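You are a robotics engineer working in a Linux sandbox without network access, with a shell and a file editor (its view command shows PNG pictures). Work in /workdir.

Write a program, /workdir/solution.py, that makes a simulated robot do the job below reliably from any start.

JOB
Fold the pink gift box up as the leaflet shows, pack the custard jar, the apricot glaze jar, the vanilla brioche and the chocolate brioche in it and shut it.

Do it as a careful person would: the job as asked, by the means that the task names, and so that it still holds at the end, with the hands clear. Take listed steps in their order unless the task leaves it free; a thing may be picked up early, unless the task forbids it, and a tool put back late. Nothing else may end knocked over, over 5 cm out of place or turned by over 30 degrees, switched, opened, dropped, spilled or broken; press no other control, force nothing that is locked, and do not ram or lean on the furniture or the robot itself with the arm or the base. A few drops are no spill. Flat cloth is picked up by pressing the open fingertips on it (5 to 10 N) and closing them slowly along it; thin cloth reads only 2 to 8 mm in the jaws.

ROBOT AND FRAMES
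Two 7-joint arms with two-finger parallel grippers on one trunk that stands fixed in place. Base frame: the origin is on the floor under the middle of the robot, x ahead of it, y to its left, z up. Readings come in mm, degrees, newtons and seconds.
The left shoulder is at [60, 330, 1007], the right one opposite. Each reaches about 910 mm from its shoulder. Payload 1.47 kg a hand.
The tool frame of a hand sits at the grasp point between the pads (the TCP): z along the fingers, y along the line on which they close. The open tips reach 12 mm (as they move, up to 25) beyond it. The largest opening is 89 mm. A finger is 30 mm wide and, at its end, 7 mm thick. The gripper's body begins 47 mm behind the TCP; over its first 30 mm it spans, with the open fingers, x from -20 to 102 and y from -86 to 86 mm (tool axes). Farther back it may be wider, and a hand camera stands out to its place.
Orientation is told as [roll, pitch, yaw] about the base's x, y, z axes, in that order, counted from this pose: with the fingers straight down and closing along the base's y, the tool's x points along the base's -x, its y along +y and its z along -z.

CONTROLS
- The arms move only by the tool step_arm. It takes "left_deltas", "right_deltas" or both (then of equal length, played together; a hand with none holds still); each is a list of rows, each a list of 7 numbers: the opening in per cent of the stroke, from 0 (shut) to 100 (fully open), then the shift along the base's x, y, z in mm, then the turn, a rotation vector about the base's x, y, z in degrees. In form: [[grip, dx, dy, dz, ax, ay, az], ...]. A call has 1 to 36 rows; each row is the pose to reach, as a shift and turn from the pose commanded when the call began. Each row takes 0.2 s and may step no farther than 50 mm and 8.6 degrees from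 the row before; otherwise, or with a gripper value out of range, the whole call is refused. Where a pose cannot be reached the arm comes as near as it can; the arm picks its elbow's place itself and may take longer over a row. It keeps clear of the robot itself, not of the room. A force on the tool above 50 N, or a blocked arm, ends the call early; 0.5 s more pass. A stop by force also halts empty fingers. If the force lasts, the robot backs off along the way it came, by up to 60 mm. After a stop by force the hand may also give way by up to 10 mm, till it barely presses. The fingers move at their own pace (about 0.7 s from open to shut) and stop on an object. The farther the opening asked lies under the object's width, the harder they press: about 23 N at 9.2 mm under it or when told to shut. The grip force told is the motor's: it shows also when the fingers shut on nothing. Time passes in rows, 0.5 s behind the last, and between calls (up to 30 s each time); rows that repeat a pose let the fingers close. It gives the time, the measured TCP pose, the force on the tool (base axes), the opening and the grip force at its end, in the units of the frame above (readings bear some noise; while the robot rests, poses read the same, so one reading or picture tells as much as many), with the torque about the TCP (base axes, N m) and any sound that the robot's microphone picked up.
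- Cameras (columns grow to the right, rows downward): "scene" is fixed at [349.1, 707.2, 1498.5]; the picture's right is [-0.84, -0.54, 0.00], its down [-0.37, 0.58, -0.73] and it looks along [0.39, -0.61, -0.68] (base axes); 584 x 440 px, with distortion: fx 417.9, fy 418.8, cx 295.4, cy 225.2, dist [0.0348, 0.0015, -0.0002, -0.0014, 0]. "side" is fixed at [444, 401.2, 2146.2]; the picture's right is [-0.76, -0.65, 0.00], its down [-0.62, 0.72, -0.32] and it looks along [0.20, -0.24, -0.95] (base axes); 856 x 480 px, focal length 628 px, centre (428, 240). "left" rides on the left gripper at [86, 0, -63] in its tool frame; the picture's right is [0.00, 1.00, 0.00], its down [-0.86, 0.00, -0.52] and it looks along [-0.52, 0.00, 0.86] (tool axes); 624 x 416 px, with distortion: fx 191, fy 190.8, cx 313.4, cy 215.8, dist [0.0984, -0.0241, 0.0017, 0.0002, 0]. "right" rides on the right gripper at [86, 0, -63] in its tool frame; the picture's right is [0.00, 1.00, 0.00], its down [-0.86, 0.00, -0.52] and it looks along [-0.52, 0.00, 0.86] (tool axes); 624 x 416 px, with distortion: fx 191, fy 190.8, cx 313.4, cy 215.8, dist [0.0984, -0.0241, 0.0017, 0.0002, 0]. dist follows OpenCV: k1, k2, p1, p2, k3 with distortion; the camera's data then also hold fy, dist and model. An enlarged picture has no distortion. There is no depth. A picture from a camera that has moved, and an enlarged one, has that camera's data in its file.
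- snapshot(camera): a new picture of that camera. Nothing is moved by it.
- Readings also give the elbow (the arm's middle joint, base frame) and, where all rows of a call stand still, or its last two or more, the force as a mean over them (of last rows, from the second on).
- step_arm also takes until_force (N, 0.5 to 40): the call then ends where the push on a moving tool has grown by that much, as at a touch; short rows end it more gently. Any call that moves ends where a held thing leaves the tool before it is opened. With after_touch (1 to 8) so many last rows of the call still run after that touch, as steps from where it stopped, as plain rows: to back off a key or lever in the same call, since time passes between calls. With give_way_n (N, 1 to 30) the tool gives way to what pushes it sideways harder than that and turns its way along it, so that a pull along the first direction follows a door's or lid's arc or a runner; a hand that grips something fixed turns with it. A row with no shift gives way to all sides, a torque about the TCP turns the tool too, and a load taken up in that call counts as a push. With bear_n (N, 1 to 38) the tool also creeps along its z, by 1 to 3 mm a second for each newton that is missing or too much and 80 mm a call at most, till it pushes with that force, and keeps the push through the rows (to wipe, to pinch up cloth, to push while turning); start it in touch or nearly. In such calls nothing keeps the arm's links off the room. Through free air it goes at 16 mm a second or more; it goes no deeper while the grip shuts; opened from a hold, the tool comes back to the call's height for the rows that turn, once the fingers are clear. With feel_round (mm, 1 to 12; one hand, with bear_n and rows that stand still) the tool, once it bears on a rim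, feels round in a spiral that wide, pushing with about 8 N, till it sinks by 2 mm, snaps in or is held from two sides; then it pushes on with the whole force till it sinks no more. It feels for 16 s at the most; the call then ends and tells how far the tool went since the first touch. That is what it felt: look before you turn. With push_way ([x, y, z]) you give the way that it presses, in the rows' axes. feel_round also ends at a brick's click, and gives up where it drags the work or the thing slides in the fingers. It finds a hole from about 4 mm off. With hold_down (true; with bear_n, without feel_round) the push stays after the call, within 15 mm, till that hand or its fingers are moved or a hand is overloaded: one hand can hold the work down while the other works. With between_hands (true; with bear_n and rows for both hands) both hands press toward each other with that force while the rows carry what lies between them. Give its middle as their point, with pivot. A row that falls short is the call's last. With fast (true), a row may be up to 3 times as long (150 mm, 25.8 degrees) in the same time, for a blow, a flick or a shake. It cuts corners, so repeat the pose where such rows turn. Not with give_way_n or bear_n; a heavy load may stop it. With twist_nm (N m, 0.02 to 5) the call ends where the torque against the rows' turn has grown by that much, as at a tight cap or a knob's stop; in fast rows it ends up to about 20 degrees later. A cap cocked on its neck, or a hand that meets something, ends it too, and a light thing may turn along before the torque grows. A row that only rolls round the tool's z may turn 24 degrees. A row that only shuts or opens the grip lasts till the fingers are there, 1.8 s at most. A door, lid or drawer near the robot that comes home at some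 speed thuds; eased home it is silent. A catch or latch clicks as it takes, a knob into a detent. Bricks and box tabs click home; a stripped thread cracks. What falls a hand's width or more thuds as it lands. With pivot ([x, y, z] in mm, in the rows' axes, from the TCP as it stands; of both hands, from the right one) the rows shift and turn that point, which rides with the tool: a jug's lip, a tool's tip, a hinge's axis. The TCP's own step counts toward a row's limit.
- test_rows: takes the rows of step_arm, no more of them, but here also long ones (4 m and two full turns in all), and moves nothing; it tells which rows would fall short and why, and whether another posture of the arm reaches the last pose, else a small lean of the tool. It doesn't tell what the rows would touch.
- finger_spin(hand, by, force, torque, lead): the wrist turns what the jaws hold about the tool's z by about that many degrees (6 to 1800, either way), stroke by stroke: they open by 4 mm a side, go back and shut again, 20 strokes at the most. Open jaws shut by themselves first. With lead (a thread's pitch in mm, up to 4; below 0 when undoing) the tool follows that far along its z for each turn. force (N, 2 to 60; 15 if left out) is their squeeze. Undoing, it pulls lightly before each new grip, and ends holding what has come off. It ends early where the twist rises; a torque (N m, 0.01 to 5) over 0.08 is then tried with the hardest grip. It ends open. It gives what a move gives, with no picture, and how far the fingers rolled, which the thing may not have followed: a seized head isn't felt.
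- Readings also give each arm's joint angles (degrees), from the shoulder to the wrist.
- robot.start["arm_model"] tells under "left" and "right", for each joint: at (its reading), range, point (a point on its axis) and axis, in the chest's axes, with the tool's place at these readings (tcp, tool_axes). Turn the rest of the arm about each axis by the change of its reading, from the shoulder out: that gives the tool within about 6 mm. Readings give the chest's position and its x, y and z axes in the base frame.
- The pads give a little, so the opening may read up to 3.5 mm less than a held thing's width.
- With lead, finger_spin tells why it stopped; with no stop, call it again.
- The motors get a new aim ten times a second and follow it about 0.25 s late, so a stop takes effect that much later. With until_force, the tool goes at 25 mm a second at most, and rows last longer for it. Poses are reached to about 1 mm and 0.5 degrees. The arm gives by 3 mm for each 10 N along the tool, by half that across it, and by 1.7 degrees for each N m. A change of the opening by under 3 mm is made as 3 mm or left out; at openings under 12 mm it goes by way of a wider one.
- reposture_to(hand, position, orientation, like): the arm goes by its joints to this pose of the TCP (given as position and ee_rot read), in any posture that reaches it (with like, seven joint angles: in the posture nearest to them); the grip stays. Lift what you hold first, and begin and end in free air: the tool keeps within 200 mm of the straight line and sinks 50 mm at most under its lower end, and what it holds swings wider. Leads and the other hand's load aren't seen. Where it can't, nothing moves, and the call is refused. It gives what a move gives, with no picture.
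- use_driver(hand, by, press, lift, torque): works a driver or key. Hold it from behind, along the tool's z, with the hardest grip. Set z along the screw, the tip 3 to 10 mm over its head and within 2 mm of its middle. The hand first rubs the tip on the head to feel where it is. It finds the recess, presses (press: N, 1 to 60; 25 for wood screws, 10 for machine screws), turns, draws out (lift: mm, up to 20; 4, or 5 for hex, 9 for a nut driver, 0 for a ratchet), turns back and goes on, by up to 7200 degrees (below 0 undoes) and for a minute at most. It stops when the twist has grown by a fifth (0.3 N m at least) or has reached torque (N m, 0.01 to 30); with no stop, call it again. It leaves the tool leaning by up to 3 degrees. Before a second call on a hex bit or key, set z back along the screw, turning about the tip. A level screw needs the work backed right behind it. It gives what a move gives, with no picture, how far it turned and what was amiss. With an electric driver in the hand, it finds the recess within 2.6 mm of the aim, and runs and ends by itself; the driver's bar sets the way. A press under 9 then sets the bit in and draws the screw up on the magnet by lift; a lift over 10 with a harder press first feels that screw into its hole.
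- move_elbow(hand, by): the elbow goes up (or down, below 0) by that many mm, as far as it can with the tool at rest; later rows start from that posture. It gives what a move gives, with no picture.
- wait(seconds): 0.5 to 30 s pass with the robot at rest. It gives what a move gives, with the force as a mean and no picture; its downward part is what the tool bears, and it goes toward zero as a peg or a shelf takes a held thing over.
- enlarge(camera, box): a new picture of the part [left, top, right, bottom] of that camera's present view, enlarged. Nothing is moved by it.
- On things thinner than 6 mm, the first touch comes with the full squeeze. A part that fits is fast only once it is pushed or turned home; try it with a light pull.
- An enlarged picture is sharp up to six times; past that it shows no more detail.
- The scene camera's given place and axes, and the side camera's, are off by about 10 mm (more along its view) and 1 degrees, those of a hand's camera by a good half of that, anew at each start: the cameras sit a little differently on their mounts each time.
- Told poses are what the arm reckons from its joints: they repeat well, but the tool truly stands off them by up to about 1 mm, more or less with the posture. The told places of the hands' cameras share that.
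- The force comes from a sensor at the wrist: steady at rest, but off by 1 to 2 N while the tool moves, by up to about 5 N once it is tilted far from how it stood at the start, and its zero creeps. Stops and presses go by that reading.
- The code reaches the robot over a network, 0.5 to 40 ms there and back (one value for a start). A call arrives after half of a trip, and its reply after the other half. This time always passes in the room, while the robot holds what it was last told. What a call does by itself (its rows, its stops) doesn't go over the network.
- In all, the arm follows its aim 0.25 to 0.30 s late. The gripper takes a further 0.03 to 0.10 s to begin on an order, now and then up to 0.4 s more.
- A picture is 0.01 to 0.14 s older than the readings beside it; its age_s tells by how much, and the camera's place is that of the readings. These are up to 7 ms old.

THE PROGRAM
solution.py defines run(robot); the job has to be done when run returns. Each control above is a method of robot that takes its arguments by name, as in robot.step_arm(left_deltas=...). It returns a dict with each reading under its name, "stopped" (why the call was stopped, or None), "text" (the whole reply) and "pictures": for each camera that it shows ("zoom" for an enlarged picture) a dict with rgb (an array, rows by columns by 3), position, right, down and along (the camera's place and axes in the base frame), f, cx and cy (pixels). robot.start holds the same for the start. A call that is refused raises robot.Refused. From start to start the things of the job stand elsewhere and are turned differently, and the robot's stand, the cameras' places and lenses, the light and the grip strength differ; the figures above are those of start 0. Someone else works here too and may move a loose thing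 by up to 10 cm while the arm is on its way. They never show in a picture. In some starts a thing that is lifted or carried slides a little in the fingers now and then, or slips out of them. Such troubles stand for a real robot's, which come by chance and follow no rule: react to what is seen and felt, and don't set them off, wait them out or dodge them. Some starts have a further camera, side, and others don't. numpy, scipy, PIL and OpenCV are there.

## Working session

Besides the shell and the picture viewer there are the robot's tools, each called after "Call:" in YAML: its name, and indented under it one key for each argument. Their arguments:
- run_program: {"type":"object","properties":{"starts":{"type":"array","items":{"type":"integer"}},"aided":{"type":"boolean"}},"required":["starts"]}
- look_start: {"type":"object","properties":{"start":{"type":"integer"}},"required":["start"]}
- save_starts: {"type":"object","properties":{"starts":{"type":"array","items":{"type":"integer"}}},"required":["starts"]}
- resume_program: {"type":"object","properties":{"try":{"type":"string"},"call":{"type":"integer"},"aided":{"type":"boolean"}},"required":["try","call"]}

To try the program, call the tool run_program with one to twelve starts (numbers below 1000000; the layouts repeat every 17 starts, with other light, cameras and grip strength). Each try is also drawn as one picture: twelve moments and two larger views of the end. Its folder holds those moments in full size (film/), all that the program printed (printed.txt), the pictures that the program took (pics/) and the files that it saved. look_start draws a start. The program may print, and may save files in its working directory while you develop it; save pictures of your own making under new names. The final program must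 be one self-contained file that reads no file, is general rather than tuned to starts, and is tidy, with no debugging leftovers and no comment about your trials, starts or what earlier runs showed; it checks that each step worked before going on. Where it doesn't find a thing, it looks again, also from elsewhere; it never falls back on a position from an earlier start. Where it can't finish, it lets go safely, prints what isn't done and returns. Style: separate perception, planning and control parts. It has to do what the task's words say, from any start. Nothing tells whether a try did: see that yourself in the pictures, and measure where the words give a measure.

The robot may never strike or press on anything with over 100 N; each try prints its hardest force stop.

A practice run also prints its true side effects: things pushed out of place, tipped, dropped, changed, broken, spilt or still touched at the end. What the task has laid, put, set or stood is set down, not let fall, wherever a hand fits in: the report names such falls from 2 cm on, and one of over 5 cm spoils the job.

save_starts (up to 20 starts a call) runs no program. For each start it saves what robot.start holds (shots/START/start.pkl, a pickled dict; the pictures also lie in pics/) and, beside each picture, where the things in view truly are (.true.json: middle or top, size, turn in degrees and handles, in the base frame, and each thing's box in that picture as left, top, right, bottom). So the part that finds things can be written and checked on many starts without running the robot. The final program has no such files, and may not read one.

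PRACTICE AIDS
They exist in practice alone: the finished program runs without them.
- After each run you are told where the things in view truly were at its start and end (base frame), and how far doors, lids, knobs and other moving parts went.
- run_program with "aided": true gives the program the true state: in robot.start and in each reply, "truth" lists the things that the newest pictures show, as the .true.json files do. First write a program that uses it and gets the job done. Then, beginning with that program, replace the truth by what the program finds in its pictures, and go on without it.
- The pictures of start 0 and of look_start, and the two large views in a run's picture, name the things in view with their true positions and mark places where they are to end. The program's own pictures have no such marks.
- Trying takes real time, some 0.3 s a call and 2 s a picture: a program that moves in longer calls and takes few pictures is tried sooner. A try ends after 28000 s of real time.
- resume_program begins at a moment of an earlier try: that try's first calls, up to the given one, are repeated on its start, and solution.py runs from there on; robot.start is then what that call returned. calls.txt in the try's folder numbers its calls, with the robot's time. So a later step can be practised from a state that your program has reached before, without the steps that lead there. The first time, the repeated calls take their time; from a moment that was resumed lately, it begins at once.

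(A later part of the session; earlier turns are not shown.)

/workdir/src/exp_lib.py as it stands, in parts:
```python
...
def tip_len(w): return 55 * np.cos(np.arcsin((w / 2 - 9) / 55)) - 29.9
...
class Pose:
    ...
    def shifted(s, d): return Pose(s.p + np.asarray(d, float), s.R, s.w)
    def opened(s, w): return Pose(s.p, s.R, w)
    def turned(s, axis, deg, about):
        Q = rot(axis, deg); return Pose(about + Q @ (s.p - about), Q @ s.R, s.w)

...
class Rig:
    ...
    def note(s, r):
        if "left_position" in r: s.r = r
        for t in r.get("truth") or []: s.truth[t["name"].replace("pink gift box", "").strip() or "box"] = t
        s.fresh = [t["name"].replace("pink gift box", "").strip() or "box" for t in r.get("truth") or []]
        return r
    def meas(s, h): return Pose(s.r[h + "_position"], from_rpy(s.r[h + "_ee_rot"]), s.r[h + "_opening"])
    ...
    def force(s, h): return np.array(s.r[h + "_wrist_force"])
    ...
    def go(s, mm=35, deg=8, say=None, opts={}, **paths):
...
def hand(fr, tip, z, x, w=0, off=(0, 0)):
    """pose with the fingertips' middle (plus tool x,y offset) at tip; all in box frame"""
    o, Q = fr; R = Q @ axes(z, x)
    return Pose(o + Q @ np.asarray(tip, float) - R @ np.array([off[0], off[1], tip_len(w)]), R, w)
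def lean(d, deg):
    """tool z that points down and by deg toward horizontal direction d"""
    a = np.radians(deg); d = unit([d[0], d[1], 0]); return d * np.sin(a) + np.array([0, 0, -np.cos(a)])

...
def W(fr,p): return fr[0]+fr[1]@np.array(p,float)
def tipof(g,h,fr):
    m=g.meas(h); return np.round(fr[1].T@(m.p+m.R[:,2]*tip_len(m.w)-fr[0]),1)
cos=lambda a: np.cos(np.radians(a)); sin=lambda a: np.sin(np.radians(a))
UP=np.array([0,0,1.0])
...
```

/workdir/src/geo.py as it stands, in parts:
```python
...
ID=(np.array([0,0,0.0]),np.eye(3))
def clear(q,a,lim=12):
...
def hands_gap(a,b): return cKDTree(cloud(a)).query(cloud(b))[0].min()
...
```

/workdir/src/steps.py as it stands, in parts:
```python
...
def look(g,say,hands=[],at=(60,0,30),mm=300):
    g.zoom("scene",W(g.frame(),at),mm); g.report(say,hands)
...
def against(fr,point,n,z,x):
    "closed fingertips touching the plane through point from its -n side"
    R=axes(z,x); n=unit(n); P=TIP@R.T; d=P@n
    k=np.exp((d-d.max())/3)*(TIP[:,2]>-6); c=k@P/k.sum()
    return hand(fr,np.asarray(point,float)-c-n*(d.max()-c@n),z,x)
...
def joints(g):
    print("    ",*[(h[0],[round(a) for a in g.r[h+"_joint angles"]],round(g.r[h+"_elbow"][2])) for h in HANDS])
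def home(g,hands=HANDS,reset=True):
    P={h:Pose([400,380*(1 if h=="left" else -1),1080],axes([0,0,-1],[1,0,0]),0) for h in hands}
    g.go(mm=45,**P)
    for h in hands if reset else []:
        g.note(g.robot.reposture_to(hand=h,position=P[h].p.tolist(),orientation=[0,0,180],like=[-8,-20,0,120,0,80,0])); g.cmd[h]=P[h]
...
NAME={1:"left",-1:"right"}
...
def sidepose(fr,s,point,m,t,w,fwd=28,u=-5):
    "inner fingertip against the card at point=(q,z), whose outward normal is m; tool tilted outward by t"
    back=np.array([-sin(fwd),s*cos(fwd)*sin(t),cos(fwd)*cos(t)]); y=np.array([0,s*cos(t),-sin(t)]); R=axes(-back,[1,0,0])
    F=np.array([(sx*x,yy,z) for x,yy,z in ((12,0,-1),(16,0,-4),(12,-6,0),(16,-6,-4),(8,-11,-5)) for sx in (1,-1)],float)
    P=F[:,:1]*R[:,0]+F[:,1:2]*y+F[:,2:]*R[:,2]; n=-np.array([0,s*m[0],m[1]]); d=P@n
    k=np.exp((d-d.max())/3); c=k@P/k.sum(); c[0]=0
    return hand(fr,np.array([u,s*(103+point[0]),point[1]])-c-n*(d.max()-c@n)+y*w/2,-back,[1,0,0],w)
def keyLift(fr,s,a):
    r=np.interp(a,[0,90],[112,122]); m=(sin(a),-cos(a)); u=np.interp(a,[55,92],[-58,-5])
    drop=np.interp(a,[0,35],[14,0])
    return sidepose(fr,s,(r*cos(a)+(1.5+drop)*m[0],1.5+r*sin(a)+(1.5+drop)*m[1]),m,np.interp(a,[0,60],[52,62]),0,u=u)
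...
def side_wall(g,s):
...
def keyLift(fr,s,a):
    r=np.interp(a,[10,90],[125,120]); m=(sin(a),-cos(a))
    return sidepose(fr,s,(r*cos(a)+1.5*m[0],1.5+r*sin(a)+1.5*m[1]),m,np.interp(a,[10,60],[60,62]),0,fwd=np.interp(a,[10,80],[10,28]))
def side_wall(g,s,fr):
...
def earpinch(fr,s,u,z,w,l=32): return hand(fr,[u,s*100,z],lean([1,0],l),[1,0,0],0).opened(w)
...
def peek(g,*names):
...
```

Call:
resume_program:
  try: "028_start0"
  call: 208
  aided: true

```text
start 0: the program ran to its end; ended at 566 s after 34 calls; force stops 0; side effects: giftbox right front ear is still touched; giftbox right back ear is still touched; picture: runs/031_start0/film.png
truly, at the start (base frame, mm): pink gift box middle [562.0, 131.0, 741.0], turned -84.0 degrees; custard jar middle [673.0, -223.0, 774.0], turned -175.0 degrees; pink gift box inside top [566.0, 132.0, 743.0], turned -84.0 degrees; apricot glaze jar middle [771.0, -304.0, 774.0], turned -175.0 degrees; vanilla brioche middle [762.0, -215.0, 774.0], turned 5.0 degrees; chocolate brioche middle [681.0, -313.0, 774.0], turned 5.0 degrees; pink gift box front wall middle [463.0, 121.0, 741.0], turned to 0.0 degrees (shut 90.0, open 0.0); pink gift box right front ear middle [477.0, -7.0, 741.0], turned to 0.0 degrees (shut 90.0, open 0.0); pink gift box left front ear middle [451.0, 249.0, 741.0], turned to -0.0 degrees (shut 90.0, open 0.0); pink gift box right outer wall middle [576.0, -7.0, 741.0], turned to 0.0 degrees (shut 90.0, open 0.0); pink gift box left outer wall middle [548.0, 270.0, 741.0], turned to 0.0 degrees (shut 90.0, open 0.0); pink gift box right wall top middle [580.0, -46.0, 741.0], turned to 0.0 degrees (shut 90.0, open 0.0); pink gift box back wall middle [661.0, 141.0,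 741.0], turned to -0.0 degrees (shut 90.0, open 0.0); pink gift box left wall top middle [544.0, 308.0, 741.0], turned to 0.0 degrees (shut 90.0, open 0.0); pink gift box right inner wall middle [584.0, -84.0, 741.0], turned to 0.0 degrees (shut 90.0, open 0.0); pink gift box right back ear middle [673.0, 13.0, 741.0], turned to 0.0 degrees (shut 90.0, open 0.0)
truly, at the end (base frame, mm): pink gift box middle [543.0, 193.0, 742.0], turned -90.0 degrees; custard jar middle [673.0, -223.0, 774.0], turned -175.0 degrees; pink gift box inside top [547.0, 193.0, 743.0], turned -90.0 degrees; apricot glaze jar middle [771.0, -304.0, 774.0], turned -175.0 degrees; vanilla brioche middle [762.0, -215.0, 774.0], turned 5.0 degrees; chocolate brioche middle [681.0, -313.0, 774.0], turned 5.0 degrees; pink gift box right front ear middle [510.0, 93.0, 775.0], turned to 89.9 degrees (shut 90.0, open 0.0); pink gift box right back ear middle [579.0, 94.0, 776.0], turned to 89.8 degrees (shut 90.0, open 0.0); pink gift box right outer wall middle [544.0, 54.0, 742.0], turned to 0.5 degrees (shut 90.0, open 0.0); pink gift box left inner wall middle [542.0, 312.0, 821.0], turned to 60.0 degrees (shut 90.0, open 0.0); pink gift box right wall top middle [545.0, 16.0, 742.0], turned to 0.1 degrees (shut 90.0, open 0.0); pink gift box left front ear middle [508.0, 294.0, 775.0], turned to 88.2 degrees (shut 90.0, open 0.0); pink gift box left wall top middle [542.0, 342.0, 800.0], turned to 38.5 degrees (shut 90.0, open 0.0); pink gift box front wall middle [480.0, 193.0, 777.0], turned to 91.4 degrees (shut 90.0, open 0.0); pink gift box right lid wing middle [619.0, 75.0, 875.0], turned to 0.0 degrees (shut 90.0, open 0.0); pink gift box back wall middle [608.0, 194.0, 777.0],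 turned to 89.8 degrees (shut 90.0, open 0.0)
truly, parts that move: pink gift box front wall turns from 90 (shut) to 0 (open) degrees: 0 at the start, 0 to 92.1 on the way, 91.4 at the end; pink gift box right front ear turns from 90 (shut) to 0 (open) degrees: 0 at the start, 0 to 90.4 on the way, 89.9 at the end; pink gift box left front ear turns from 90 (shut) to 0 (open) degrees: -0 at the start, -0 to 89.8 on the way, 88.2 at the end; pink gift box right outer wall turns from 90 (shut) to 0 (open) degrees: 0 at the start, 0 to 9.1 on the way, 0.5 at the end; pink gift box left outer wall turns from 90 (shut) to 0 (open) degrees: 0 at the start, 0 to 90.2 on the way, 89.2 at the end; pink gift box right wall top turns from 90 (shut) to 0 (open) degrees: 0 at the start, 0 to 0.1 on the way, 0.1 at the end; pink gift box back wall turns from 90 (shut) to 0 (open) degrees: -0 at the start, -0 to 92 on the way, 89.8 at the end; pink gift box left wall top turns from 90 (shut) to 0 (open) degrees: 0 at the start, 0 to 68.7 on the way, 38.5 at the end
set FW=92.1 BW=None [-0.2  0.  11.4] 67.2
   ! stopped in row 1 (left hand): the held thing left the tool; the commanded pose is now the measured one
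left up FW=92.1 BW=92.0 [ 0.1 -0.4  0.3] 65.5
tilted #17 lF(-0.3,-0.3,0.4) rF(0.3,0.4,0.4) | 544,189,758 y-90 t9 BW=92 FW=92 RBE=90 RFE=90 ROW=9
     ('l', [-3, 45, -36, 106, 71, 88, -72], 1183) ('r', [84, 46, -42, 109, 8, 15, 50], 1184)
under #20 lF(-0.3,0.2,-0.6) rF(-0.5,-1.2,5.0) | 545,192,743 y-90 t1 BW=92 FW=92 LIW=7 LOW=5 LWT=8 RBE=90 RFE=90
roll90 #23 lF(-0.6,1.2,3.2) w55.6 g0.6 rF(0.5,0.2,5.5) | 545,192,741 y-90 t0 LBE=90 LFE=90 LIW=19 LLW=4 LOW=90 LWT=68 RBE=90 RFE=90
roll150 #25 lF(1.2,1.2,3.7) rF(-0.1,-0.3,6.3) | 545,192,741 y-90 t0 FW=91 LBE=90 LFE=90 LIW=80 LOW=90 LWT=69 RBE=90 RFE=90
roll170 #27 lF(-0.1,0.4,3.2) w17.8 g1.9 rF(0.2,-0.3,6.1) | 545,192,741 y-90 t0 FW=91 LBE=90 LFE=90 LIW=100 LOW=90 LWT=68 RBE=90 RFE=90
roll180 #29 lF(-0.4,1.3,3.0) w10.8 g2.3 rF(-0.2,-0.7,6.1) | 544,192,741 y-90 t0 FW=91 LBE=90 LFE=90 LIW=110 LOW=90 LWT=68 RBE=90 RFE=90
squeeze #31 lF(1.0,1.8,2.0) w9.1 g10.8 rF(-0.2,-0.6,6.2) | 544,192,741 y-90 t0 FW=91 LBE=90 LFE=90 LIW=112 LOW=90 LWT=68 RBE=90 RFE=90
open #33 lF(-0.3,-1.9,0.4) rF(-0.2,-0.4,6.0) | 545,192,741 y-90 t0 FW=91 LBE=90 LFE=90 LIW=103 LOW=89 LWT=63 RBE=90 RFE=90
     ('l', [38, 17, -20, 138, 93, -4, -74], 1273) ('r', [84, 46, -42, 109, 8, 15, 50], 1183)
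up #35 lF(0.0,-0.3,0.4) rF(-0.3,1.2,5.2) | 543,193,742 y-90 t0 BW=90 FW=91 LFE=88 LIW=60 LWT=38 RBE=90 RFE=90
```

```bash
cd /workdir; cat > /tmp/e.py <<'E'
def run(robot):
    g = Rig(robot); g.cams={"scene":g.note(robot.snapshot(camera="scene"))["pictures"]["scene"]}
    fr=(np.array([544,191.5,740.0]),np.eye(3))
    def L(say): print(say,peek(g,'FW','BW'),g.force('left'),g.meas('left').w,tipof(g,"left",fr))
    def T(z,w,u=-1): return hand(fr,[u,103,z],lean([0,-1],0),[0,1,0],w)
    g.cmd["left"]=T(61,68); g.cmd["right"].w=25
    for z,w,u in ((61,56,-3),(61,62,-3)):
        g.go(left=[T(z,w,u)]*2)
    L("stop"); z0=g.meas("left").p[2]
    for dz in (0,1.0,2.0):
        c=g.cmd["left"]; g.go(left=c.shifted([0,0,z0+dz-c.p[2]]),mm=1); L(f"dz{dz}")
        if g.truth["front wall"]["now"]<89.7: break
    g.go(right=[g.cmd["right"].opened(0)]*4)
    g.go(left=T(90,62,-3)); g.go(left=T(150,66)); g.go(right=g.cmd["right"].shifted([0,0,-3])); L("left up")
    side_wall(g,1,fr)
E
cat src/exp_lib.py src/steps.py /tmp/e.py > solution.py
```

```text
(no output)
```

Call:
resume_program:
  try: "028_start0"
  call: 208
  aided: true

```text
start 0: the program ran to its end; ended at 569 s after 48 calls; force stops 0; side effects: giftbox right front ear is still touched; giftbox right back ear is still touched; picture: runs/032_start0/film.png
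truly, at the start (base frame, mm): pink gift box middle [562.0, 131.0, 741.0], turned -84.0 degrees; custard jar middle [673.0, -223.0, 774.0], turned -175.0 degrees; pink gift box inside top [566.0, 132.0, 743.0], turned -84.0 degrees; apricot glaze jar middle [771.0, -304.0, 774.0], turned -175.0 degrees; vanilla brioche middle [762.0, -215.0, 774.0], turned 5.0 degrees; chocolate brioche middle [681.0, -313.0, 774.0], turned 5.0 degrees; pink gift box front wall middle [463.0, 121.0, 741.0], turned to 0.0 degrees (shut 90.0, open 0.0); pink gift box right front ear middle [477.0, -7.0, 741.0], turned to 0.0 degrees (shut 90.0, open 0.0); pink gift box left front ear middle [451.0, 249.0, 741.0], turned to -0.0 degrees (shut 90.0, open 0.0); pink gift box right outer wall middle [576.0, -7.0, 741.0], turned to 0.0 degrees (shut 90.0, open 0.0); pink gift box left outer wall middle [548.0, 270.0, 741.0], turned to 0.0 degrees (shut 90.0, open 0.0); pink gift box right wall top middle [580.0, -46.0, 741.0], turned to 0.0 degrees (shut 90.0, open 0.0); pink gift box back wall middle [661.0, 141.0, 741.0], turned to -0.0 degrees (shut 90.0, open 0.0); pink gift box left wall top middle [544.0, 308.0, 741.0], turned to 0.0 degrees (shut 90.0, open 0.0); pink gift box right inner wall middle [584.0, -84.0, 741.0], turned to 0.0 degrees (shut 90.0, open 0.0); pink gift box right back ear middle [673.0, 13.0, 741.0], turned to 0.0 degrees (shut 90.0, open 0.0)
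truly, at the end (base frame, mm): pink gift box middle [543.0, 192.0, 741.0], turned -90.0 degrees; custard jar middle [673.0, -223.0, 774.0], turned -175.0 degrees; pink gift box inside top [547.0, 193.0, 743.0], turned -90.0 degrees; apricot glaze jar middle [771.0, -304.0, 774.0], turned -175.0 degrees; vanilla brioche middle [762.0, -215.0, 774.0], turned 5.0 degrees; chocolate brioche middle [681.0, -313.0, 774.0], turned 5.0 degrees; pink gift box right front ear middle [508.0, 92.0, 776.0], turned to 89.8 degrees (shut 90.0, open 0.0); pink gift box right back ear middle [579.0, 93.0, 776.0], turned to 89.7 degrees (shut 90.0, open 0.0); pink gift box right outer wall middle [544.0, 54.0, 742.0], turned to 0.5 degrees (shut 90.0, open 0.0); pink gift box left inner wall middle [543.0, 311.0, 824.0], turned to 34.5 degrees (shut 90.0, open 0.0); pink gift box right wall top middle [544.0, 15.0, 742.0], turned to 0.1 degrees (shut 90.0, open 0.0); pink gift box left front ear middle [508.0, 294.0, 776.0], turned to 87.0 degrees (shut 90.0, open 0.0); pink gift box left wall top middle [543.0, 340.0, 800.0], turned to 56.9 degrees (shut 90.0, open 0.0); pink gift box front wall middle [479.0, 192.0, 777.0], turned to 89.9 degrees (shut 90.0, open 0.0); pink gift box right lid wing middle [620.0, 74.0, 875.0], turned to 0.0 degrees (shut 90.0, open 0.0); pink gift box back wall middle [608.0, 193.0, 777.0], turned to 88.9 degrees (shut 90.0, open 0.0)
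truly, parts that move: pink gift box front wall turns from 90 (shut) to 0 (open) degrees: 0 at the start, 0 to 92.1 on the way, 89.9 at the end; pink gift box right front ear turns from 90 (shut) to 0 (open) degrees: 0 at the start, 0 to 90.3 on the way, 89.8 at the end; pink gift box left front ear turns from 90 (shut) to 0 (open) degrees: -0 at the start, -0 to 90 on the way, 87 at the end; pink gift box right outer wall turns from 90 (shut) to 0 (open) degrees: 0 at the start, 0 to 9 on the way, 0.5 at the end; pink gift box left outer wall turns from 90 (shut) to 0 (open) degrees: 0 at the start, 0 to 90.3 on the way, 89 at the end; pink gift box right wall top turns from 90 (shut) to 0 (open) degrees: 0 at the start, 0 to 0.1 on the way, 0.1 at the end; pink gift box back wall turns from 90 (shut) to 0 (open) degrees: -0 at the start, -0 to 88.9 on the way, 88.9 at the end; pink gift box left wall top turns from 90 (shut) to 0 (open) degrees: 0 at the start, 0 to 99.6 on the way, 56.9 at the end
stop FW=92.1 BW=None [-2.   0.1 12.6] 63.7 [ -0.9 102.9  67.3]
dz0 FW=90.5 BW=None [0.3 0.2 4.2] 62.3 [ -1.8 103.1  68.6]
dz1.0 FW=90.3 BW=None [0.8 0.4 3.1] 62.3 [ -2.  103.1  68.6]
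   ! stopped in row 1 (left hand): the held thing left the tool; the commanded pose is now the measured one
dz2.0 FW=89.4 BW=None [ 0.1 -0.4  1.2] 61.9 [ -3.1 102.7  69. ]
left up FW=89.4 BW=88.7 [ 0.  -0.6  0.2] 66.1 [ -1.3 103.1 150.1]
tilted #31 lF(-0.2,0.0,0.2) rF(0.1,0.4,0.5) | 543,190,758 y-90 t9 BW=89 FW=90 RBE=90 RFE=90 ROW=9
     ('l', [-3, 45, -36, 106, 71, 88, -72], 1183) ('r', [84, 46, -42, 109, 8, 15, 50], 1183)
under #34 lF(-0.6,0.3,-0.2) rF(0.7,0.0,4.3) | 544,191,742 y-90 t0 BW=89 FW=90 LIW=4 LOW=10 LWT=5 RBE=90 RFE=90
roll90 #37 lF(0.8,-0.5,2.3) w55.6 g0.3 rF(0.1,-0.1,4.4) | 544,191,741 y-90 t0 LBE=90 LFE=90 LIW=12 LLW=4 LOW=90 LWT=74 RBE=90 RFE=90
roll150 #39 lF(1.2,-1.2,2.9) e(0.4,-0.8,1.3) w31.8 g1.4 rF(-0.1,-0.3,4.7) | 544,191,741 y-90 t0 FW=90 LBE=90 LFE=90 LIW=46 LOW=90 LWT=100 RBE=90 RFE=90
roll170 #41 lF(-3.7,-2.9,13.2) e(-0.3,-2.4,3.8) w22.4 g11.6 rF(0.3,0.1,4.2) | 544,191,741 y-90 t0 FW=90 LBE=90 LFE=90 LIW=61 LOW=90 LWT=99 RBE=90 RFE=90
roll180 #43 lF(-5.3,-5.6,24.3) e(-0.5,-5.0,8.0) w21.7 g20.5 rF(0.8,0.4,3.8) | 544,191,741 y-90 t0 FW=90 LBE=90 LFE=90 LIW=63 LOW=89 LWT=98 RBE=90 RFE=90
squeeze #45 lF(-5.8,-5.3,23.5) e(-0.5,-4.9,8.0) w21.7 g20.6 rF(0.9,0.3,3.7) | 544,191,741 y-90 t0 FW=90 LBE=90 LFE=90 LIW=64 LOW=89 LWT=98 RBE=90 RFE=90
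open #47 lF(0.1,-2.2,0.5) e(-1.1,-4.6,7.9) rF(-0.6,0.2,4.4) | 543,192,741 y-90 t0 FW=90 LBE=90 LFE=90 LIW=59 LOW=89 LWT=96 RBE=90 RFE=90
     ('l', [38, 15, -20, 138, 95, -3, -76], 1278) ('r', [85, 46, -42, 109, 8, 15, 50], 1183)
up #49 lF(-0.4,-0.1,0.6) rF(-0.3,0.9,4.0) | 543,192,741 y-90 t0 BW=89 FW=90 LFE=87 LIW=34 LWT=57 RBE=90 RFE=90
```

```bash
cd /workdir
sed -n '242,246p' runs/032_start0/calls.txt
cat >> src/steps.py <<'E'
ROLL=[(0,62,0,45,0),(15,62,35,45,0),(30,60,58,45,0),(60,42,60,45,0),(90,20,55,45,0),(120,7,48,45,0),(145,0,36,45,0),(160,0,25,45,3),(170,0,17,45,7),(180,0,9,45,11)]
def keyRoll(fr,s,p):
    t,w,r,dz=[np.interp(p,[k[0] for k in ROLL],[k[i] for k in ROLL]) for i in (1,2,3,4)]
    m=(cos(p),sin(p)); pt=(-7*sin(p/2)-r*sin(p)+1.5*m[0],73+7*cos(p/2)+r*cos(p)+1.5*m[1]+dz)
    return sidepose(fr,s,pt,m,t,w)
E
cat > /tmp/e.py <<'E'
def run(robot):
    g = Rig(robot); g.cams={"scene":g.note(robot.snapshot(camera="scene"))["pictures"]["scene"]}
    fr=(np.array([544,191.5,740.0]),np.eye(3)); s=1; h="left"
    g.cmd["left"]=keyRoll(fr,1,90); g.cmd["right"].w=0
    L=lambda say:look(g,say,[h],at=(0,s*110,50),mm=120)
    for a,b in ((90,145),(145,160),(160,170),(170,180)):
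        g.go(**{h:[keyRoll(fr,s,x) for x in np.arange(a,b+1,5)]},mm=8); L(f"roll{b}")
    g.go(**{h:[g.cmd[h].opened(4)]*3}); L("squeeze")
    for i in range(2):
        r=g.go(left=g.cmd["left"].shifted([0,0,-7]),mm=2); L(f"down{i}")
    g.go(**{h:[g.cmd[h].opened(30)]*3}); L("open")
    g.go(**{h:g.cmd[h].shifted([-40,0,90])}); L("up")
    g.go(right=[g.cmd["right"].opened(30)]*3); g.go(right=g.cmd["right"].shifted([-50,0,100])); look(g,"free",at=(0,0,40),mm=150); print(peek(g,"FW","BW","LOW","LWT","LIW"))
E
cat src/exp_lib.py src/steps.py /tmp/e.py > solution.py
```

```text
242 553.9 s step_arm
243 558.2 s step_arm
244 558.2 s enlarge
245 561.5 s step_arm
246 561.5 s enlarge
```

Call:
resume_program:
  try: "032_start0"
  call: 244
  aided: true

```text
start 0: the program ran to its end; ended at 576 s after 26 calls; force stops 0; side effects: none; picture: runs/033_start0/film.png
truly, at the start (base frame, mm): pink gift box middle [562.0, 131.0, 741.0], turned -84.0 degrees; custard jar middle [673.0, -223.0, 774.0], turned -175.0 degrees; pink gift box inside top [566.0, 132.0, 743.0], turned -84.0 degrees; apricot glaze jar middle [771.0, -304.0, 774.0], turned -175.0 degrees; vanilla brioche middle [762.0, -215.0, 774.0], turned 5.0 degrees; chocolate brioche middle [681.0, -313.0, 774.0], turned 5.0 degrees; pink gift box front wall middle [463.0, 121.0, 741.0], turned to 0.0 degrees (shut 90.0, open 0.0); pink gift box right front ear middle [477.0, -7.0, 741.0], turned to 0.0 degrees (shut 90.0, open 0.0); pink gift box left front ear middle [451.0, 249.0, 741.0], turned to -0.0 degrees (shut 90.0, open 0.0); pink gift box right outer wall middle [576.0, -7.0, 741.0], turned to 0.0 degrees (shut 90.0, open 0.0); pink gift box left outer wall middle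 [548.0, 270.0, 741.0], turned to 0.0 degrees (shut 90.0, open 0.0); pink gift box right wall top middle [580.0, -46.0, 741.0], turned to 0.0 degrees (shut 90.0, open 0.0); pink gift box back wall middle [661.0, 141.0, 741.0], turned to -0.0 degrees (shut 90.0, open 0.0); pink gift box left wall top middle [544.0, 308.0, 741.0], turned to 0.0 degrees (shut 90.0, open 0.0); pink gift box right inner wall middle [584.0, -84.0, 741.0], turned to 0.0 degrees (shut 90.0, open 0.0); pink gift box right back ear middle [673.0, 13.0, 741.0], turned to 0.0 degrees (shut 90.0, open 0.0)
truly, at the end (base frame, mm): pink gift box middle [543.0, 193.0, 741.0], turned -90.0 degrees; custard jar middle [673.0, -223.0, 774.0], turned -175.0 degrees; pink gift box inside top [547.0, 193.0, 743.0], turned -90.0 degrees; apricot glaze jar middle [771.0, -304.0, 774.0], turned -175.0 degrees; vanilla brioche middle [762.0, -215.0, 774.0], turned 5.0 degrees; chocolate brioche middle [681.0, -313.0, 774.0], turned 5.0 degrees; pink gift box left inner wall middle [542.0, 310.0, 822.0], turned to 39.2 degrees (shut 90.0, open 0.0); pink gift box left front ear middle [501.0, 294.0, 780.0], turned to 86.2 degrees (shut 90.0, open 0.0); pink gift box left wall top middle [542.0, 340.0, 800.0], turned to 56.2 degrees (shut 90.0, open 0.0); pink gift box right front ear middle [502.0, 90.0, 780.0], turned to 84.4 degrees (shut 90.0, open 0.0); pink gift box left outer wall middle [542.0, 318.0, 769.0], turned to 50.7 degrees (shut 90.0, open 0.0); pink gift box left back ear middle [585.0, 297.0, 781.0], turned to 81.6 degrees (shut 90.0, open 0.0); pink gift box front wall middle [473.0, 192.0, 776.0], turned to 80.5 degrees (shut 90.0, open 0.0); pink gift box right back ear middle [586.0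, 88.0, 781.0], turned to 80.8 degrees (shut 90.0, open 0.0); pink gift box left lid wing middle [642.0, 312.0, 870.0], turned to 4.2 degrees (shut 90.0, open 0.0); pink gift box right lid wing middle [644.0, 74.0, 870.0], turned to 0.0 degrees (shut 90.0, open 0.0)
truly, parts that move: pink gift box front wall turns from 90 (shut) to 0 (open) degrees: 0 at the start, 0 to 92.1 on the way, 80.5 at the end; pink gift box right front ear turns from 90 (shut) to 0 (open) degrees: 0 at the start, 0 to 90.3 on the way, 84.4 at the end; pink gift box left front ear turns from 90 (shut) to 0 (open) degrees: -0 at the start, -0 to 90 on the way, 86.2 at the end; pink gift box right outer wall turns from 90 (shut) to 0 (open) degrees: 0 at the start, 0 to 9 on the way, 0.5 at the end; pink gift box left outer wall turns from 90 (shut) to 0 (open) degrees: 0 at the start, 0 to 90.3 on the way, 50.7 at the end; pink gift box right wall top turns from 90 (shut) to 0 (open) degrees: 0 at the start, 0 to 0.1 on the way, 0.1 at the end; pink gift box back wall turns from 90 (shut) to 0 (open) degrees: -0 at the start, -0 to 88.9 on the way, 88.9 at the end; pink gift box left wall top turns from 90 (shut) to 0 (open) degrees: 0 at the start, 0 to 99.7 on the way, 56.2 at the end
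roll145 #4 lF(0.6,-1.2,3.1) rF(0.2,-0.1,4.4) | 544,191,741 y-90 t0 FW=90 LBE=90 LFE=90 LIW=41 LOW=90 LWT=100 RBE=90 RFE=90
roll160 #6 lF(-0.5,0.1,3.2) w26.2 g1.9 rF(0.6,0.2,4.0) | 544,191,741 y-90 t0 FW=90 LBE=90 LFE=90 LIW=57 LOW=90 LWT=99 RBE=90 RFE=90
roll170 #8 lF(-1.1,-1.0,5.6) w22.4 g12.2 rF(0.3,0.0,4.0) | 544,191,741 y-90 t0 FW=90 LBE=90 LFE=90 LIW=64 LOW=89 LWT=98 RBE=90 RFE=90
roll180 #10 lF(0.8,-4.1,4.7) e(0.9,-2.7,1.8) w21.7 g20.6 rF(-0.8,0.8,4.4) | 544,193,741 y-90 t0 FW=90 LBE=90 LFE=90 LIW=67 LOW=89 LWT=96 RBE=90 RFE=90
squeeze #12 lF(-0.2,-4.0,5.0) e(0.8,-2.4,1.8) w21.7 g20.7 rF(0.0,1.3,4.0) | 544,193,741 y-90 t0 FW=90 LBE=90 LFE=90 LIW=68 LOW=89 LWT=95 RBE=89 RFE=89
down0 #14 lF(-5.1,-2.7,26.4) e(0.6,-2.3,8.7) w21.7 g20.8 rF(0.7,1.7,3.3) | 544,193,741 y-90 t0 FW=90 LBE=90 LFE=90 LIW=68 LOW=89 LWT=95 RBE=89 RFE=89
down1 #16 lF(-6.5,-3.0,33.8) e(0.9,-2.6,13.3) w22.4 g22.3 rF(0.4,1.5,3.7) | 544,193,741 y-90 t0 FW=90 LBE=90 LFE=90 LIW=68 LOW=89 LWT=95 RBE=89 RFE=89
open #18 lF(0.0,-2.0,0.3) e(0.8,-2.4,13.3) rF(-0.8,0.8,4.4) | 544,193,742 y-90 t0 FW=90 LBE=90 LFE=90 LIW=68 LOW=89 LWT=91 RBE=89 RFE=89
up #20 lF(-0.1,-0.3,0.3) rF(-0.3,1.3,4.3) | 543,193,742 y-90 t0 FW=90 LFE=87 LIW=39 LOW=51 LWT=56 RBE=90 RFE=90
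free #23 lF(-0.1,-0.4,0.6) rF(0.3,-0.2,0.2) | 543,193,741 y-90 t0 FW=80 LBE=82 LFE=86 LIW=39 LLW=4 LOW=51 LWT=56 RBE=81 RFE=84
FW=80.5 BW=None LOW=50.7 LWT=56.2 LIW=39.2
```

```bash
cd /workdir; cat >> src/steps.py <<'E'
ROLL=[(0,62,0,45,0),(15,62,35,45,0),(30,60,58,45,0),(60,42,60,45,0),(90,20,55,45,0),(120,0,50,47,0),(145,-15,44,48,0),(160,-15,33.5,48,0),(170,-15,26,48,3),(180,-15,18,48,6)]
E
cd src; python - <<'E'
from geo import *
exec(open('steps.py').read())
a=dict(FW=90,BW=89,LFE=90,LBE=90,lid=-6,RFE=90,RBE=90,LOW=90,LLW=4)
for p in (90,120,135,145,160,170,180):
    q=keyRoll(ID,1,p); print(p,clear(q,dict(a,LWT=min(p,90),LIW=p-min(p,90)),6),round(hands_gap(q,earpinch(ID,-1,7,28,3))),np.round(q.p+q.R[:,2]*tip_len(q.w)+q.R[:,1]*q.w/2,1),np.round(q.p+q.R[:,2]*tip_len(q.w)-q.R[:,1]*q.w/2,1))
E
cd ..; cat src/exp_lib.py src/steps.py /tmp/e.py | sed 's/    g.cmd\["left"\]=keyRoll(fr,1,90)/    g.cmd["left"]=keyRoll(fr,1,90)/; s/for i in range(2):/for i in range(1):/' > solution.py
```

```text
90 f+/LIW:3 f-/LFE:4 f-/LOW:1 88 [-5.  56.8 83.9] [ -5.  108.5  65.1]
120 f+/LIW:0 f-/LFE:5 f-/LOW:2 f-/LWT:2 62 [-5.  56.7 59.7] [ -5.  106.7  59.7]
135 f+/LIW:-1 f-/LFE:4 f-/LOW:0 f-/LWT:0 52 [-5.  61.8 48.5] [ -5.  107.6  55.7]
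145 f+/LIW:-1 f-/LFE:4 f-/LOW:-1 f-/LWT:-1 31 [-5.  66.7 41.8] [ -5.  109.2  53.2]
160 f+/LIW:-1 f-/LFE:1 f-/LBE:5 f-/LOW:-1 f-/LWT:-1 f-/LIW:4 link/LOW:3 link/LWT:3 35 [-5.  76.9 33.8] [ -5.  109.3  42.5]
170 f+/LIW:-0 f-/LFE:1 f-/LBE:5 f-/LOW:-1 f-/LWT:-1 f-/LIW:3 link/LOW:2 link/LWT:2 39 [-5.  84.7 32.7] [ -5.  109.8  39.5]
180 f+/LFE:3 f+/LIW:-1 f-/LFE:1 f-/LBE:5 f-/LOW:-1 f-/LWT:-1 f-/LIW:3 link/LOW:3 link/LWT:3 44 [-5.  93.3 32.4] [ -5.  110.7  37.1]
```

Call:
resume_program:
  try: "032_start0"
  call: 244
  aided: true

```text
start 0: the program ran to its end; ended at 575 s after 24 calls; force stops 0; side effects: none; picture: runs/034_start0/film.png
truly, at the start (base frame, mm): pink gift box middle [562.0, 131.0, 741.0], turned -84.0 degrees; custard jar middle [673.0, -223.0, 774.0], turned -175.0 degrees; pink gift box inside top [566.0, 132.0, 743.0], turned -84.0 degrees; apricot glaze jar middle [771.0, -304.0, 774.0], turned -175.0 degrees; vanilla brioche middle [762.0, -215.0, 774.0], turned 5.0 degrees; chocolate brioche middle [681.0, -313.0, 774.0], turned 5.0 degrees; pink gift box front wall middle [463.0, 121.0, 741.0], turned to 0.0 degrees (shut 90.0, open 0.0); pink gift box right front ear middle [477.0, -7.0, 741.0], turned to 0.0 degrees (shut 90.0, open 0.0); pink gift box left front ear middle [451.0, 249.0, 741.0], turned to -0.0 degrees (shut 90.0, open 0.0); pink gift box right outer wall middle [576.0, -7.0, 741.0], turned to 0.0 degrees (shut 90.0, open 0.0); pink gift box left outer wall middle [548.0, 270.0, 741.0], turned to 0.0 degrees (shut 90.0, open 0.0); pink gift box right wall top middle [580.0, -46.0, 741.0], turned to 0.0 degrees (shut 90.0, open 0.0); pink gift box back wall middle [661.0, 141.0, 741.0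], turned to -0.0 degrees (shut 90.0, open 0.0); pink gift box left wall top middle [544.0, 308.0, 741.0], turned to 0.0 degrees (shut 90.0, open 0.0); pink gift box right inner wall middle [584.0, -84.0, 741.0], turned to 0.0 degrees (shut 90.0, open 0.0); pink gift box right back ear middle [673.0, 13.0, 741.0], turned to 0.0 degrees (shut 90.0, open 0.0)
truly, at the end (base frame, mm): pink gift box middle [544.0, 191.0, 741.0], turned -90.0 degrees; custard jar middle [673.0, -223.0, 774.0], turned -175.0 degrees; pink gift box inside top [548.0, 191.0, 743.0], turned -90.0 degrees; apricot glaze jar middle [771.0, -304.0, 774.0], turned -175.0 degrees; vanilla brioche middle [762.0, -215.0, 774.0], turned 5.0 degrees; chocolate brioche middle [681.0, -313.0, 774.0], turned 5.0 degrees; pink gift box left wall top middle [545.0, 291.0, 813.0], turned to 80.5 degrees (shut 90.0, open 0.0); pink gift box left front ear middle [510.0, 291.0, 776.0], turned to 89.6 degrees (shut 90.0, open 0.0); pink gift box right front ear middle [509.0, 88.0, 776.0], turned to 84.4 degrees (shut 90.0, open 0.0); pink gift box left inner wall middle [545.0, 287.0, 779.0], turned to 98.8 degrees (shut 90.0, open 0.0); pink gift box left outer wall middle [545.0, 294.0, 777.0], turned to 89.7 degrees (shut 90.0, open 0.0); pink gift box left lid wing middle [619.0, 309.0, 875.0], turned to 4.2 degrees (shut 90.0, open 0.0); pink gift box right lid wing middle [621.0, 72.0, 875.0], turned to 0.0 degrees (shut 90.0, open 0.0); pink gift box left back ear middle [580.0, 291.0, 776.0], turned to 89.6 degrees (shut 90.0, open 0.0); pink gift box front wall middle [480.0, 191.0, 777.0], turned to 89.8 degrees (shut 90.0, open 0.0); pink gift box right back ear middle [580.0, 86.0, 776.0],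 turned to 80.9 degrees (shut 90.0, open 0.0)
truly, parts that move: pink gift box front wall turns from 90 (shut) to 0 (open) degrees: 0 at the start, 0 to 89.8 on the way, 89.8 at the end; pink gift box right front ear turns from 90 (shut) to 0 (open) degrees: 0 at the start, 0 to 90.4 on the way, 84.4 at the end; pink gift box left front ear turns from 90 (shut) to 0 (open) degrees: -0 at the start, -0 to 90 on the way, 89.6 at the end; pink gift box right outer wall turns from 90 (shut) to 0 (open) degrees: 0 at the start, 0 to 0.6 on the way, 0.6 at the end; pink gift box left outer wall turns from 90 (shut) to 0 (open) degrees: 0 at the start, 0 to 90.4 on the way, 89.7 at the end; pink gift box right wall top turns from 90 (shut) to 0 (open) degrees: 0 at the start, 0 to 0.1 on the way, 0.1 at the end; pink gift box back wall turns from 90 (shut) to 0 (open) degrees: -0 at the start, -0 to -0 on the way, -0 at the end; pink gift box left wall top turns from 90 (shut) to 0 (open) degrees: 0 at the start, 0 to 99.5 on the way, 80.5 at the end
roll145 #4 lF(-0.2,0.2,3.2) w44.8 g1.1 rF(0.2,-0.1,4.4) | 544,191,741 y-90 t0 FW=90 LBE=90 LFE=90 LIW=44 LOW=90 LWT=98 RBE=90 RFE=90
roll160 #6 lF(0.7,1.3,5.5) e(0.8,1.0,2.1) w34.3 g2.9 rF(-0.1,-0.5,4.5) | 544,191,741 y-90 t0 FW=90 LBE=90 LFE=90 LIW=60 LOW=90 LWT=100 RBE=90 RFE=90
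roll170 #8 lF(-2.7,-1.7,10.9) e(0.8,-2.0,4.0) w32.5 g13.6 rF(0.1,-0.3,4.3) | 544,191,741 y-90 t0 FW=90 LBE=90 LFE=90 LIW=68 LOW=90 LWT=94 RBE=90 RFE=90
roll180 #10 lF(-2.3,-2.3,15.2) e(1.4,-2.9,6.4) w24.8 g15.8 rF(-0.2,-0.4,4.5) | 544,191,741 y-90 t0 FW=90 LBE=90 LFE=90 LIW=96 LOW=90 LWT=74 RBE=90 RFE=90
squeeze #12 lF(-1.8,0.8,14.4) e(1.2,-0.1,6.4) w17.5 g21.6 rF(-0.8,-1.2,4.8) | 544,190,741 y-90 t0 FW=90 LBE=90 LFE=90 LIW=108 LOW=90 LWT=72 RBE=90 RFE=90
   ! heard: click, click
down0 #14 lF(-7.1,1.1,29.4) e(1.4,0.1,11.8) w18.5 g22.6 rF(0.2,-0.7,4.1) | 544,190,741 y-90 t0 FW=90 LBE=90 LFE=90 LIW=100 LOW=90 LWT=80 RBE=90 RFE=90
open #16 lF(-0.1,-0.3,0.5) e(2.2,-0.2,13.3) rF(-0.4,-0.6,4.8) | 544,191,741 y-90 t0 FW=90 LBE=90 LFE=90 LIW=99 LOW=90 LWT=80 RBE=90 RFE=90
up #18 lF(0.0,-0.4,0.4) rF(0.4,-0.5,4.7) | 545,191,741 y-90 t0 FW=90 LFE=90 LIW=99 LOW=90 LWT=80 RBE=90 RFE=90
free #21 lF(-0.1,-0.5,0.5) rF(-0.2,0.1,0.1) | 544,191,741 y-90 t0 FW=90 LBE=90 LFE=90 LIW=99 LLW=4 LOW=90 LWT=80 RBE=81 RFE=84
FW=89.8 BW=None LOW=89.7 LWT=80.5 LIW=98.8
```

```bash
cd /workdir
cat >> src/steps.py <<'E'
def seat(g,s,fr):
    h=NAME[s]; P=lambda z:against(fr,[0,s*97.5,z],[0,0,-1],lean([1,0],28),[1,0,0])
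    g.go(**{h:[P(110),P(80)]}); g.go(**{h:P(50)},mm=2,opts=dict(until_force=25)); look(g,"seat",[h],at=(0,s*100,50),mm=120); print(tipof(g,h,fr))
    g.go(**{h:P(110)})
def side_wall(g,s,fr):
    h,o=NAME[s],NAME[-s]; L=lambda say:look(g,say,[h],at=(0,s*110,50),mm=120)
    H=g.cmd[o]; T=H.turned(fr[1][:,0],10*s,W(fr,[0,-s*103,0])).shifted([0,0,3])
    S=keyLift(fr,s,10); out=fr[1]@np.array([0,s*45,0.0])
    g.go(**{h:[S.shifted(out+[0,0,120]),S.shifted(out)]}); g.go(**{o:T},deg=3); L("tilted")
    g.go(**{h:S},mm=15); g.go(**{o:H},deg=3); joints(g)
    g.go(**{h:[keyLift(fr,s,x) for x in np.arange(10,91,5)]},mm=15); L("lifted")
    for a,b in ((0,90),(90,160),(160,180)):
        g.go(**{h:[keyRoll(fr,s,x) for x in np.arange(a,b+1,5)]},mm=8); L(f"roll{b}")
    g.go(**{h:[g.cmd[h].opened(4)]*3}); L("squeeze")
    g.go(**{h:g.cmd[h].shifted([0,0,-7])},mm=2); L("down")
    g.go(**{h:[g.cmd[h].opened(40)]*3}); joints(g)
    g.go(**{h:g.cmd[h].shifted([-40,0,90])}); L("up")
E
cat > /tmp/e.py <<'E'
def run(robot):
    g = Rig(robot); g.cams={"scene":g.note(robot.snapshot(camera="scene"))["pictures"]["scene"]}
    fr=(np.array([544,191,740.0]),np.eye(3))
    seat(g,1,fr)
    P=lambda u,z,w:earpinch(fr,1,u,z,w).shifted([0,-0.5,0])
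    g.go(left=[P(-30,110,40),P(0,42,40)]); g.go(left=[P(0,42,0)]*4); g.go(left=P(0,39,0)); look(g,"held",["left"])
    side_wall(g,-1,fr); seat(g,-1,fr)
    g.go(left=[g.cmd["left"].opened(40)]*3); g.go(left=P(-40,120,40)); home(g); look(g,"free",at=(0,0,80),mm=200); print(peek(g,"FW","BW","ROW","RWT","RIW","lid"))
E
cat src/exp_lib.py src/steps.py /tmp/e.py > solution.py; tail -2 runs/034_start0/calls.txt
```

```text
267 574.7 s snapshot
268 574.7 s snapshot
```

Call:
resume_program:
  try: "034_start0"
  call: 264
  aided: true

```text
start 0: the program crashed; ended at 600 s after 19 calls; force stops 0; side effects: giftbox right inner is still touched; giftbox left side is still touched; giftbox left inner is still touched; picture: runs/035_start0/film.png
truly, at the start (base frame, mm): pink gift box middle [562.0, 131.0, 741.0], turned -84.0 degrees; custard jar middle [673.0, -223.0, 774.0], turned -175.0 degrees; pink gift box inside top [566.0, 132.0, 743.0], turned -84.0 degrees; apricot glaze jar middle [771.0, -304.0, 774.0], turned -175.0 degrees; vanilla brioche middle [762.0, -215.0, 774.0], turned 5.0 degrees; chocolate brioche middle [681.0, -313.0, 774.0], turned 5.0 degrees; pink gift box front wall middle [463.0, 121.0, 741.0], turned to 0.0 degrees (shut 90.0, open 0.0); pink gift box right front ear middle [477.0, -7.0, 741.0], turned to 0.0 degrees (shut 90.0, open 0.0); pink gift box left front ear middle [451.0, 249.0, 741.0], turned to -0.0 degrees (shut 90.0, open 0.0); pink gift box right outer wall middle [576.0, -7.0, 741.0], turned to 0.0 degrees (shut 90.0, open 0.0); pink gift box left outer wall middle [548.0, 270.0, 741.0], turned to 0.0 degrees (shut 90.0, open 0.0); pink gift box right wall top middle [580.0, -46.0, 741.0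], turned to 0.0 degrees (shut 90.0, open 0.0); pink gift box back wall middle [661.0, 141.0, 741.0], turned to -0.0 degrees (shut 90.0, open 0.0); pink gift box left wall top middle [544.0, 308.0, 741.0], turned to 0.0 degrees (shut 90.0, open 0.0); pink gift box right inner wall middle [584.0, -84.0, 741.0], turned to 0.0 degrees (shut 90.0, open 0.0); pink gift box right back ear middle [673.0, 13.0, 741.0], turned to 0.0 degrees (shut 90.0, open 0.0)
truly, at the end (base frame, mm): pink gift box middle [547.0, 190.0, 741.0], turned -90.0 degrees; custard jar middle [673.0, -223.0, 774.0], turned -175.0 degrees; pink gift box inside top [551.0, 190.0, 743.0], turned -90.0 degrees; apricot glaze jar middle [771.0, -304.0, 774.0], turned -175.0 degrees; vanilla brioche middle [762.0, -215.0, 774.0], turned 5.0 degrees; chocolate brioche middle [681.0, -313.0, 774.0], turned 5.0 degrees; pink gift box left wall top middle [546.0, 290.0, 812.0], turned to 94.2 degrees (shut 90.0, open 0.0); pink gift box left outer wall middle [546.0, 294.0, 777.0], turned to 90.0 degrees (shut 90.0, open 0.0); pink gift box left inner wall middle [546.0, 287.0, 777.0], turned to 86.2 degrees (shut 90.0, open 0.0); pink gift box right wall top middle [548.0, 91.0, 813.0], turned to 87.5 degrees (shut 90.0, open 0.0); pink gift box left front ear middle [511.0, 290.0, 776.0], turned to 89.6 degrees (shut 90.0, open 0.0); pink gift box right inner wall middle [547.0, 129.0, 808.0], turned to 10.7 degrees (shut 90.0, open 0.0); pink gift box right front ear middle [512.0, 90.0, 776.0], turned to 89.8 degrees (shut 90.0, open 0.0); pink gift box left back ear middle [582.0, 291.0, 777.0], turned to 89.6 degrees (shut 90.0, open 0.0); pink gift box right outer wall middle [548.0, 87.0, 777.0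], turned to 90.2 degrees (shut 90.0, open 0.0); pink gift box right back ear middle [584.0, 91.0, 777.0], turned to 89.8 degrees (shut 90.0, open 0.0)
truly, parts that move: pink gift box front wall turns from 90 (shut) to 0 (open) degrees: 0 at the start, 0 to 89.8 on the way, 89.8 at the end; pink gift box right front ear turns from 90 (shut) to 0 (open) degrees: 0 at the start, 0 to 90.4 on the way, 89.8 at the end; pink gift box left front ear turns from 90 (shut) to 0 (open) degrees: -0 at the start, -0 to 90 on the way, 89.6 at the end; pink gift box right outer wall turns from 90 (shut) to 0 (open) degrees: 0 at the start, 0 to 90.2 on the way, 90.2 at the end; pink gift box left outer wall turns from 90 (shut) to 0 (open) degrees: 0 at the start, 0 to 90.4 on the way, 90 at the end; pink gift box right wall top turns from 90 (shut) to 0 (open) degrees: 0 at the start, 0 to 87.5 on the way, 87.5 at the end; pink gift box back wall turns from 90 (shut) to 0 (open) degrees: -0 at the start, -0 to 88.9 on the way, 88.9 at the end; pink gift box left wall top turns from 90 (shut) to 0 (open) degrees: 0 at the start, 0 to 99.5 on the way, 94.2 at the end
seat #5 lF(0.7,0.3,2.7) rF(0.0,0.2,0.2) | 546,191,741 y-90 t0 BW=89 FW=90 LBE=90 LFE=90 LIW=85 LLW=4 LOW=90 LWT=94 lid=-9 RFE=84
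[13.5 97.4 80.7]
held #10 lF(-2.3,-0.4,8.3) e(-1.0,-0.1,1.9) w9.4 g22.9 rF(0.0,0.2,0.2) | 546,191,742 y-90 t0 BW=89 FW=90 LBE=90 LFE=90 LIW=86 LLW=4 LOW=90 LWT=94 RFE=84
tilted #13 lF(0.4,-0.5,0.5) rF(-0.1,0.1,-0.2) | 545,192,758 y-90 t9 BW=89 FW=90 LBE=90 LFE=90 LIW=86 LLW=4 LOW=90 LWT=94
     ('l', [80, 31, -64, 139, 110, 14, -79], 1245) ('r', [25, 31, -8, 123, 99, 48, -63], 1232)
lifted #17 lF(-0.8,0.4,5.5) rF(-0.3,-0.8,-0.4) | 547,191,742 y-90 t0 LBE=90 LFE=90 LIW=86 LOW=90 LWT=94 RFE=89 RIW=5 ROW=86 RWT=6
roll90 #19 lF(-1.0,0.2,5.3) rF(-0.3,0.2,1.7) e(-0.1,0.4,1.5) w55.6 g0.5 | 547,191,742 y-90 t0 LBE=90 LFE=90 LIW=86 LOW=90 LWT=94 RBE=90 RFE=90 RIW=13 ROW=90 RWT=73
   ! right hand out of reach, approached as far as the arm can: row 5 (row 5: the arm would meet the other arm; short by 4.0 mm and 5.0 degrees)
Traceback (most recent call last):
  File "solution.py", line 342, in run
    side_wall(g,-1,fr); seat(g,-1,fr)
    ~~~~~~~~~^^^^^^^^^
  File "solution.py", line 331, in side_wall
    g.go(**{h:[keyRoll(fr,s,x) for x in np.arange(a,b+1,5)]},mm=8); L(f"roll{b}")
    ~~~~^^^^^^^^^^^^^^^^^^^^^^^^^^^^^^^^^^^^^^^^^^^^^^^^^^^^^^^^^^
  File "solution.py", line 74, in go
    if "out of reach" in r["text"]: raise RuntimeError("out of reach")
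                                    ^^^^^^^^^^^^^^^^^^^^^^^^^^^^^^^^^^
RuntimeError: out of reach
```

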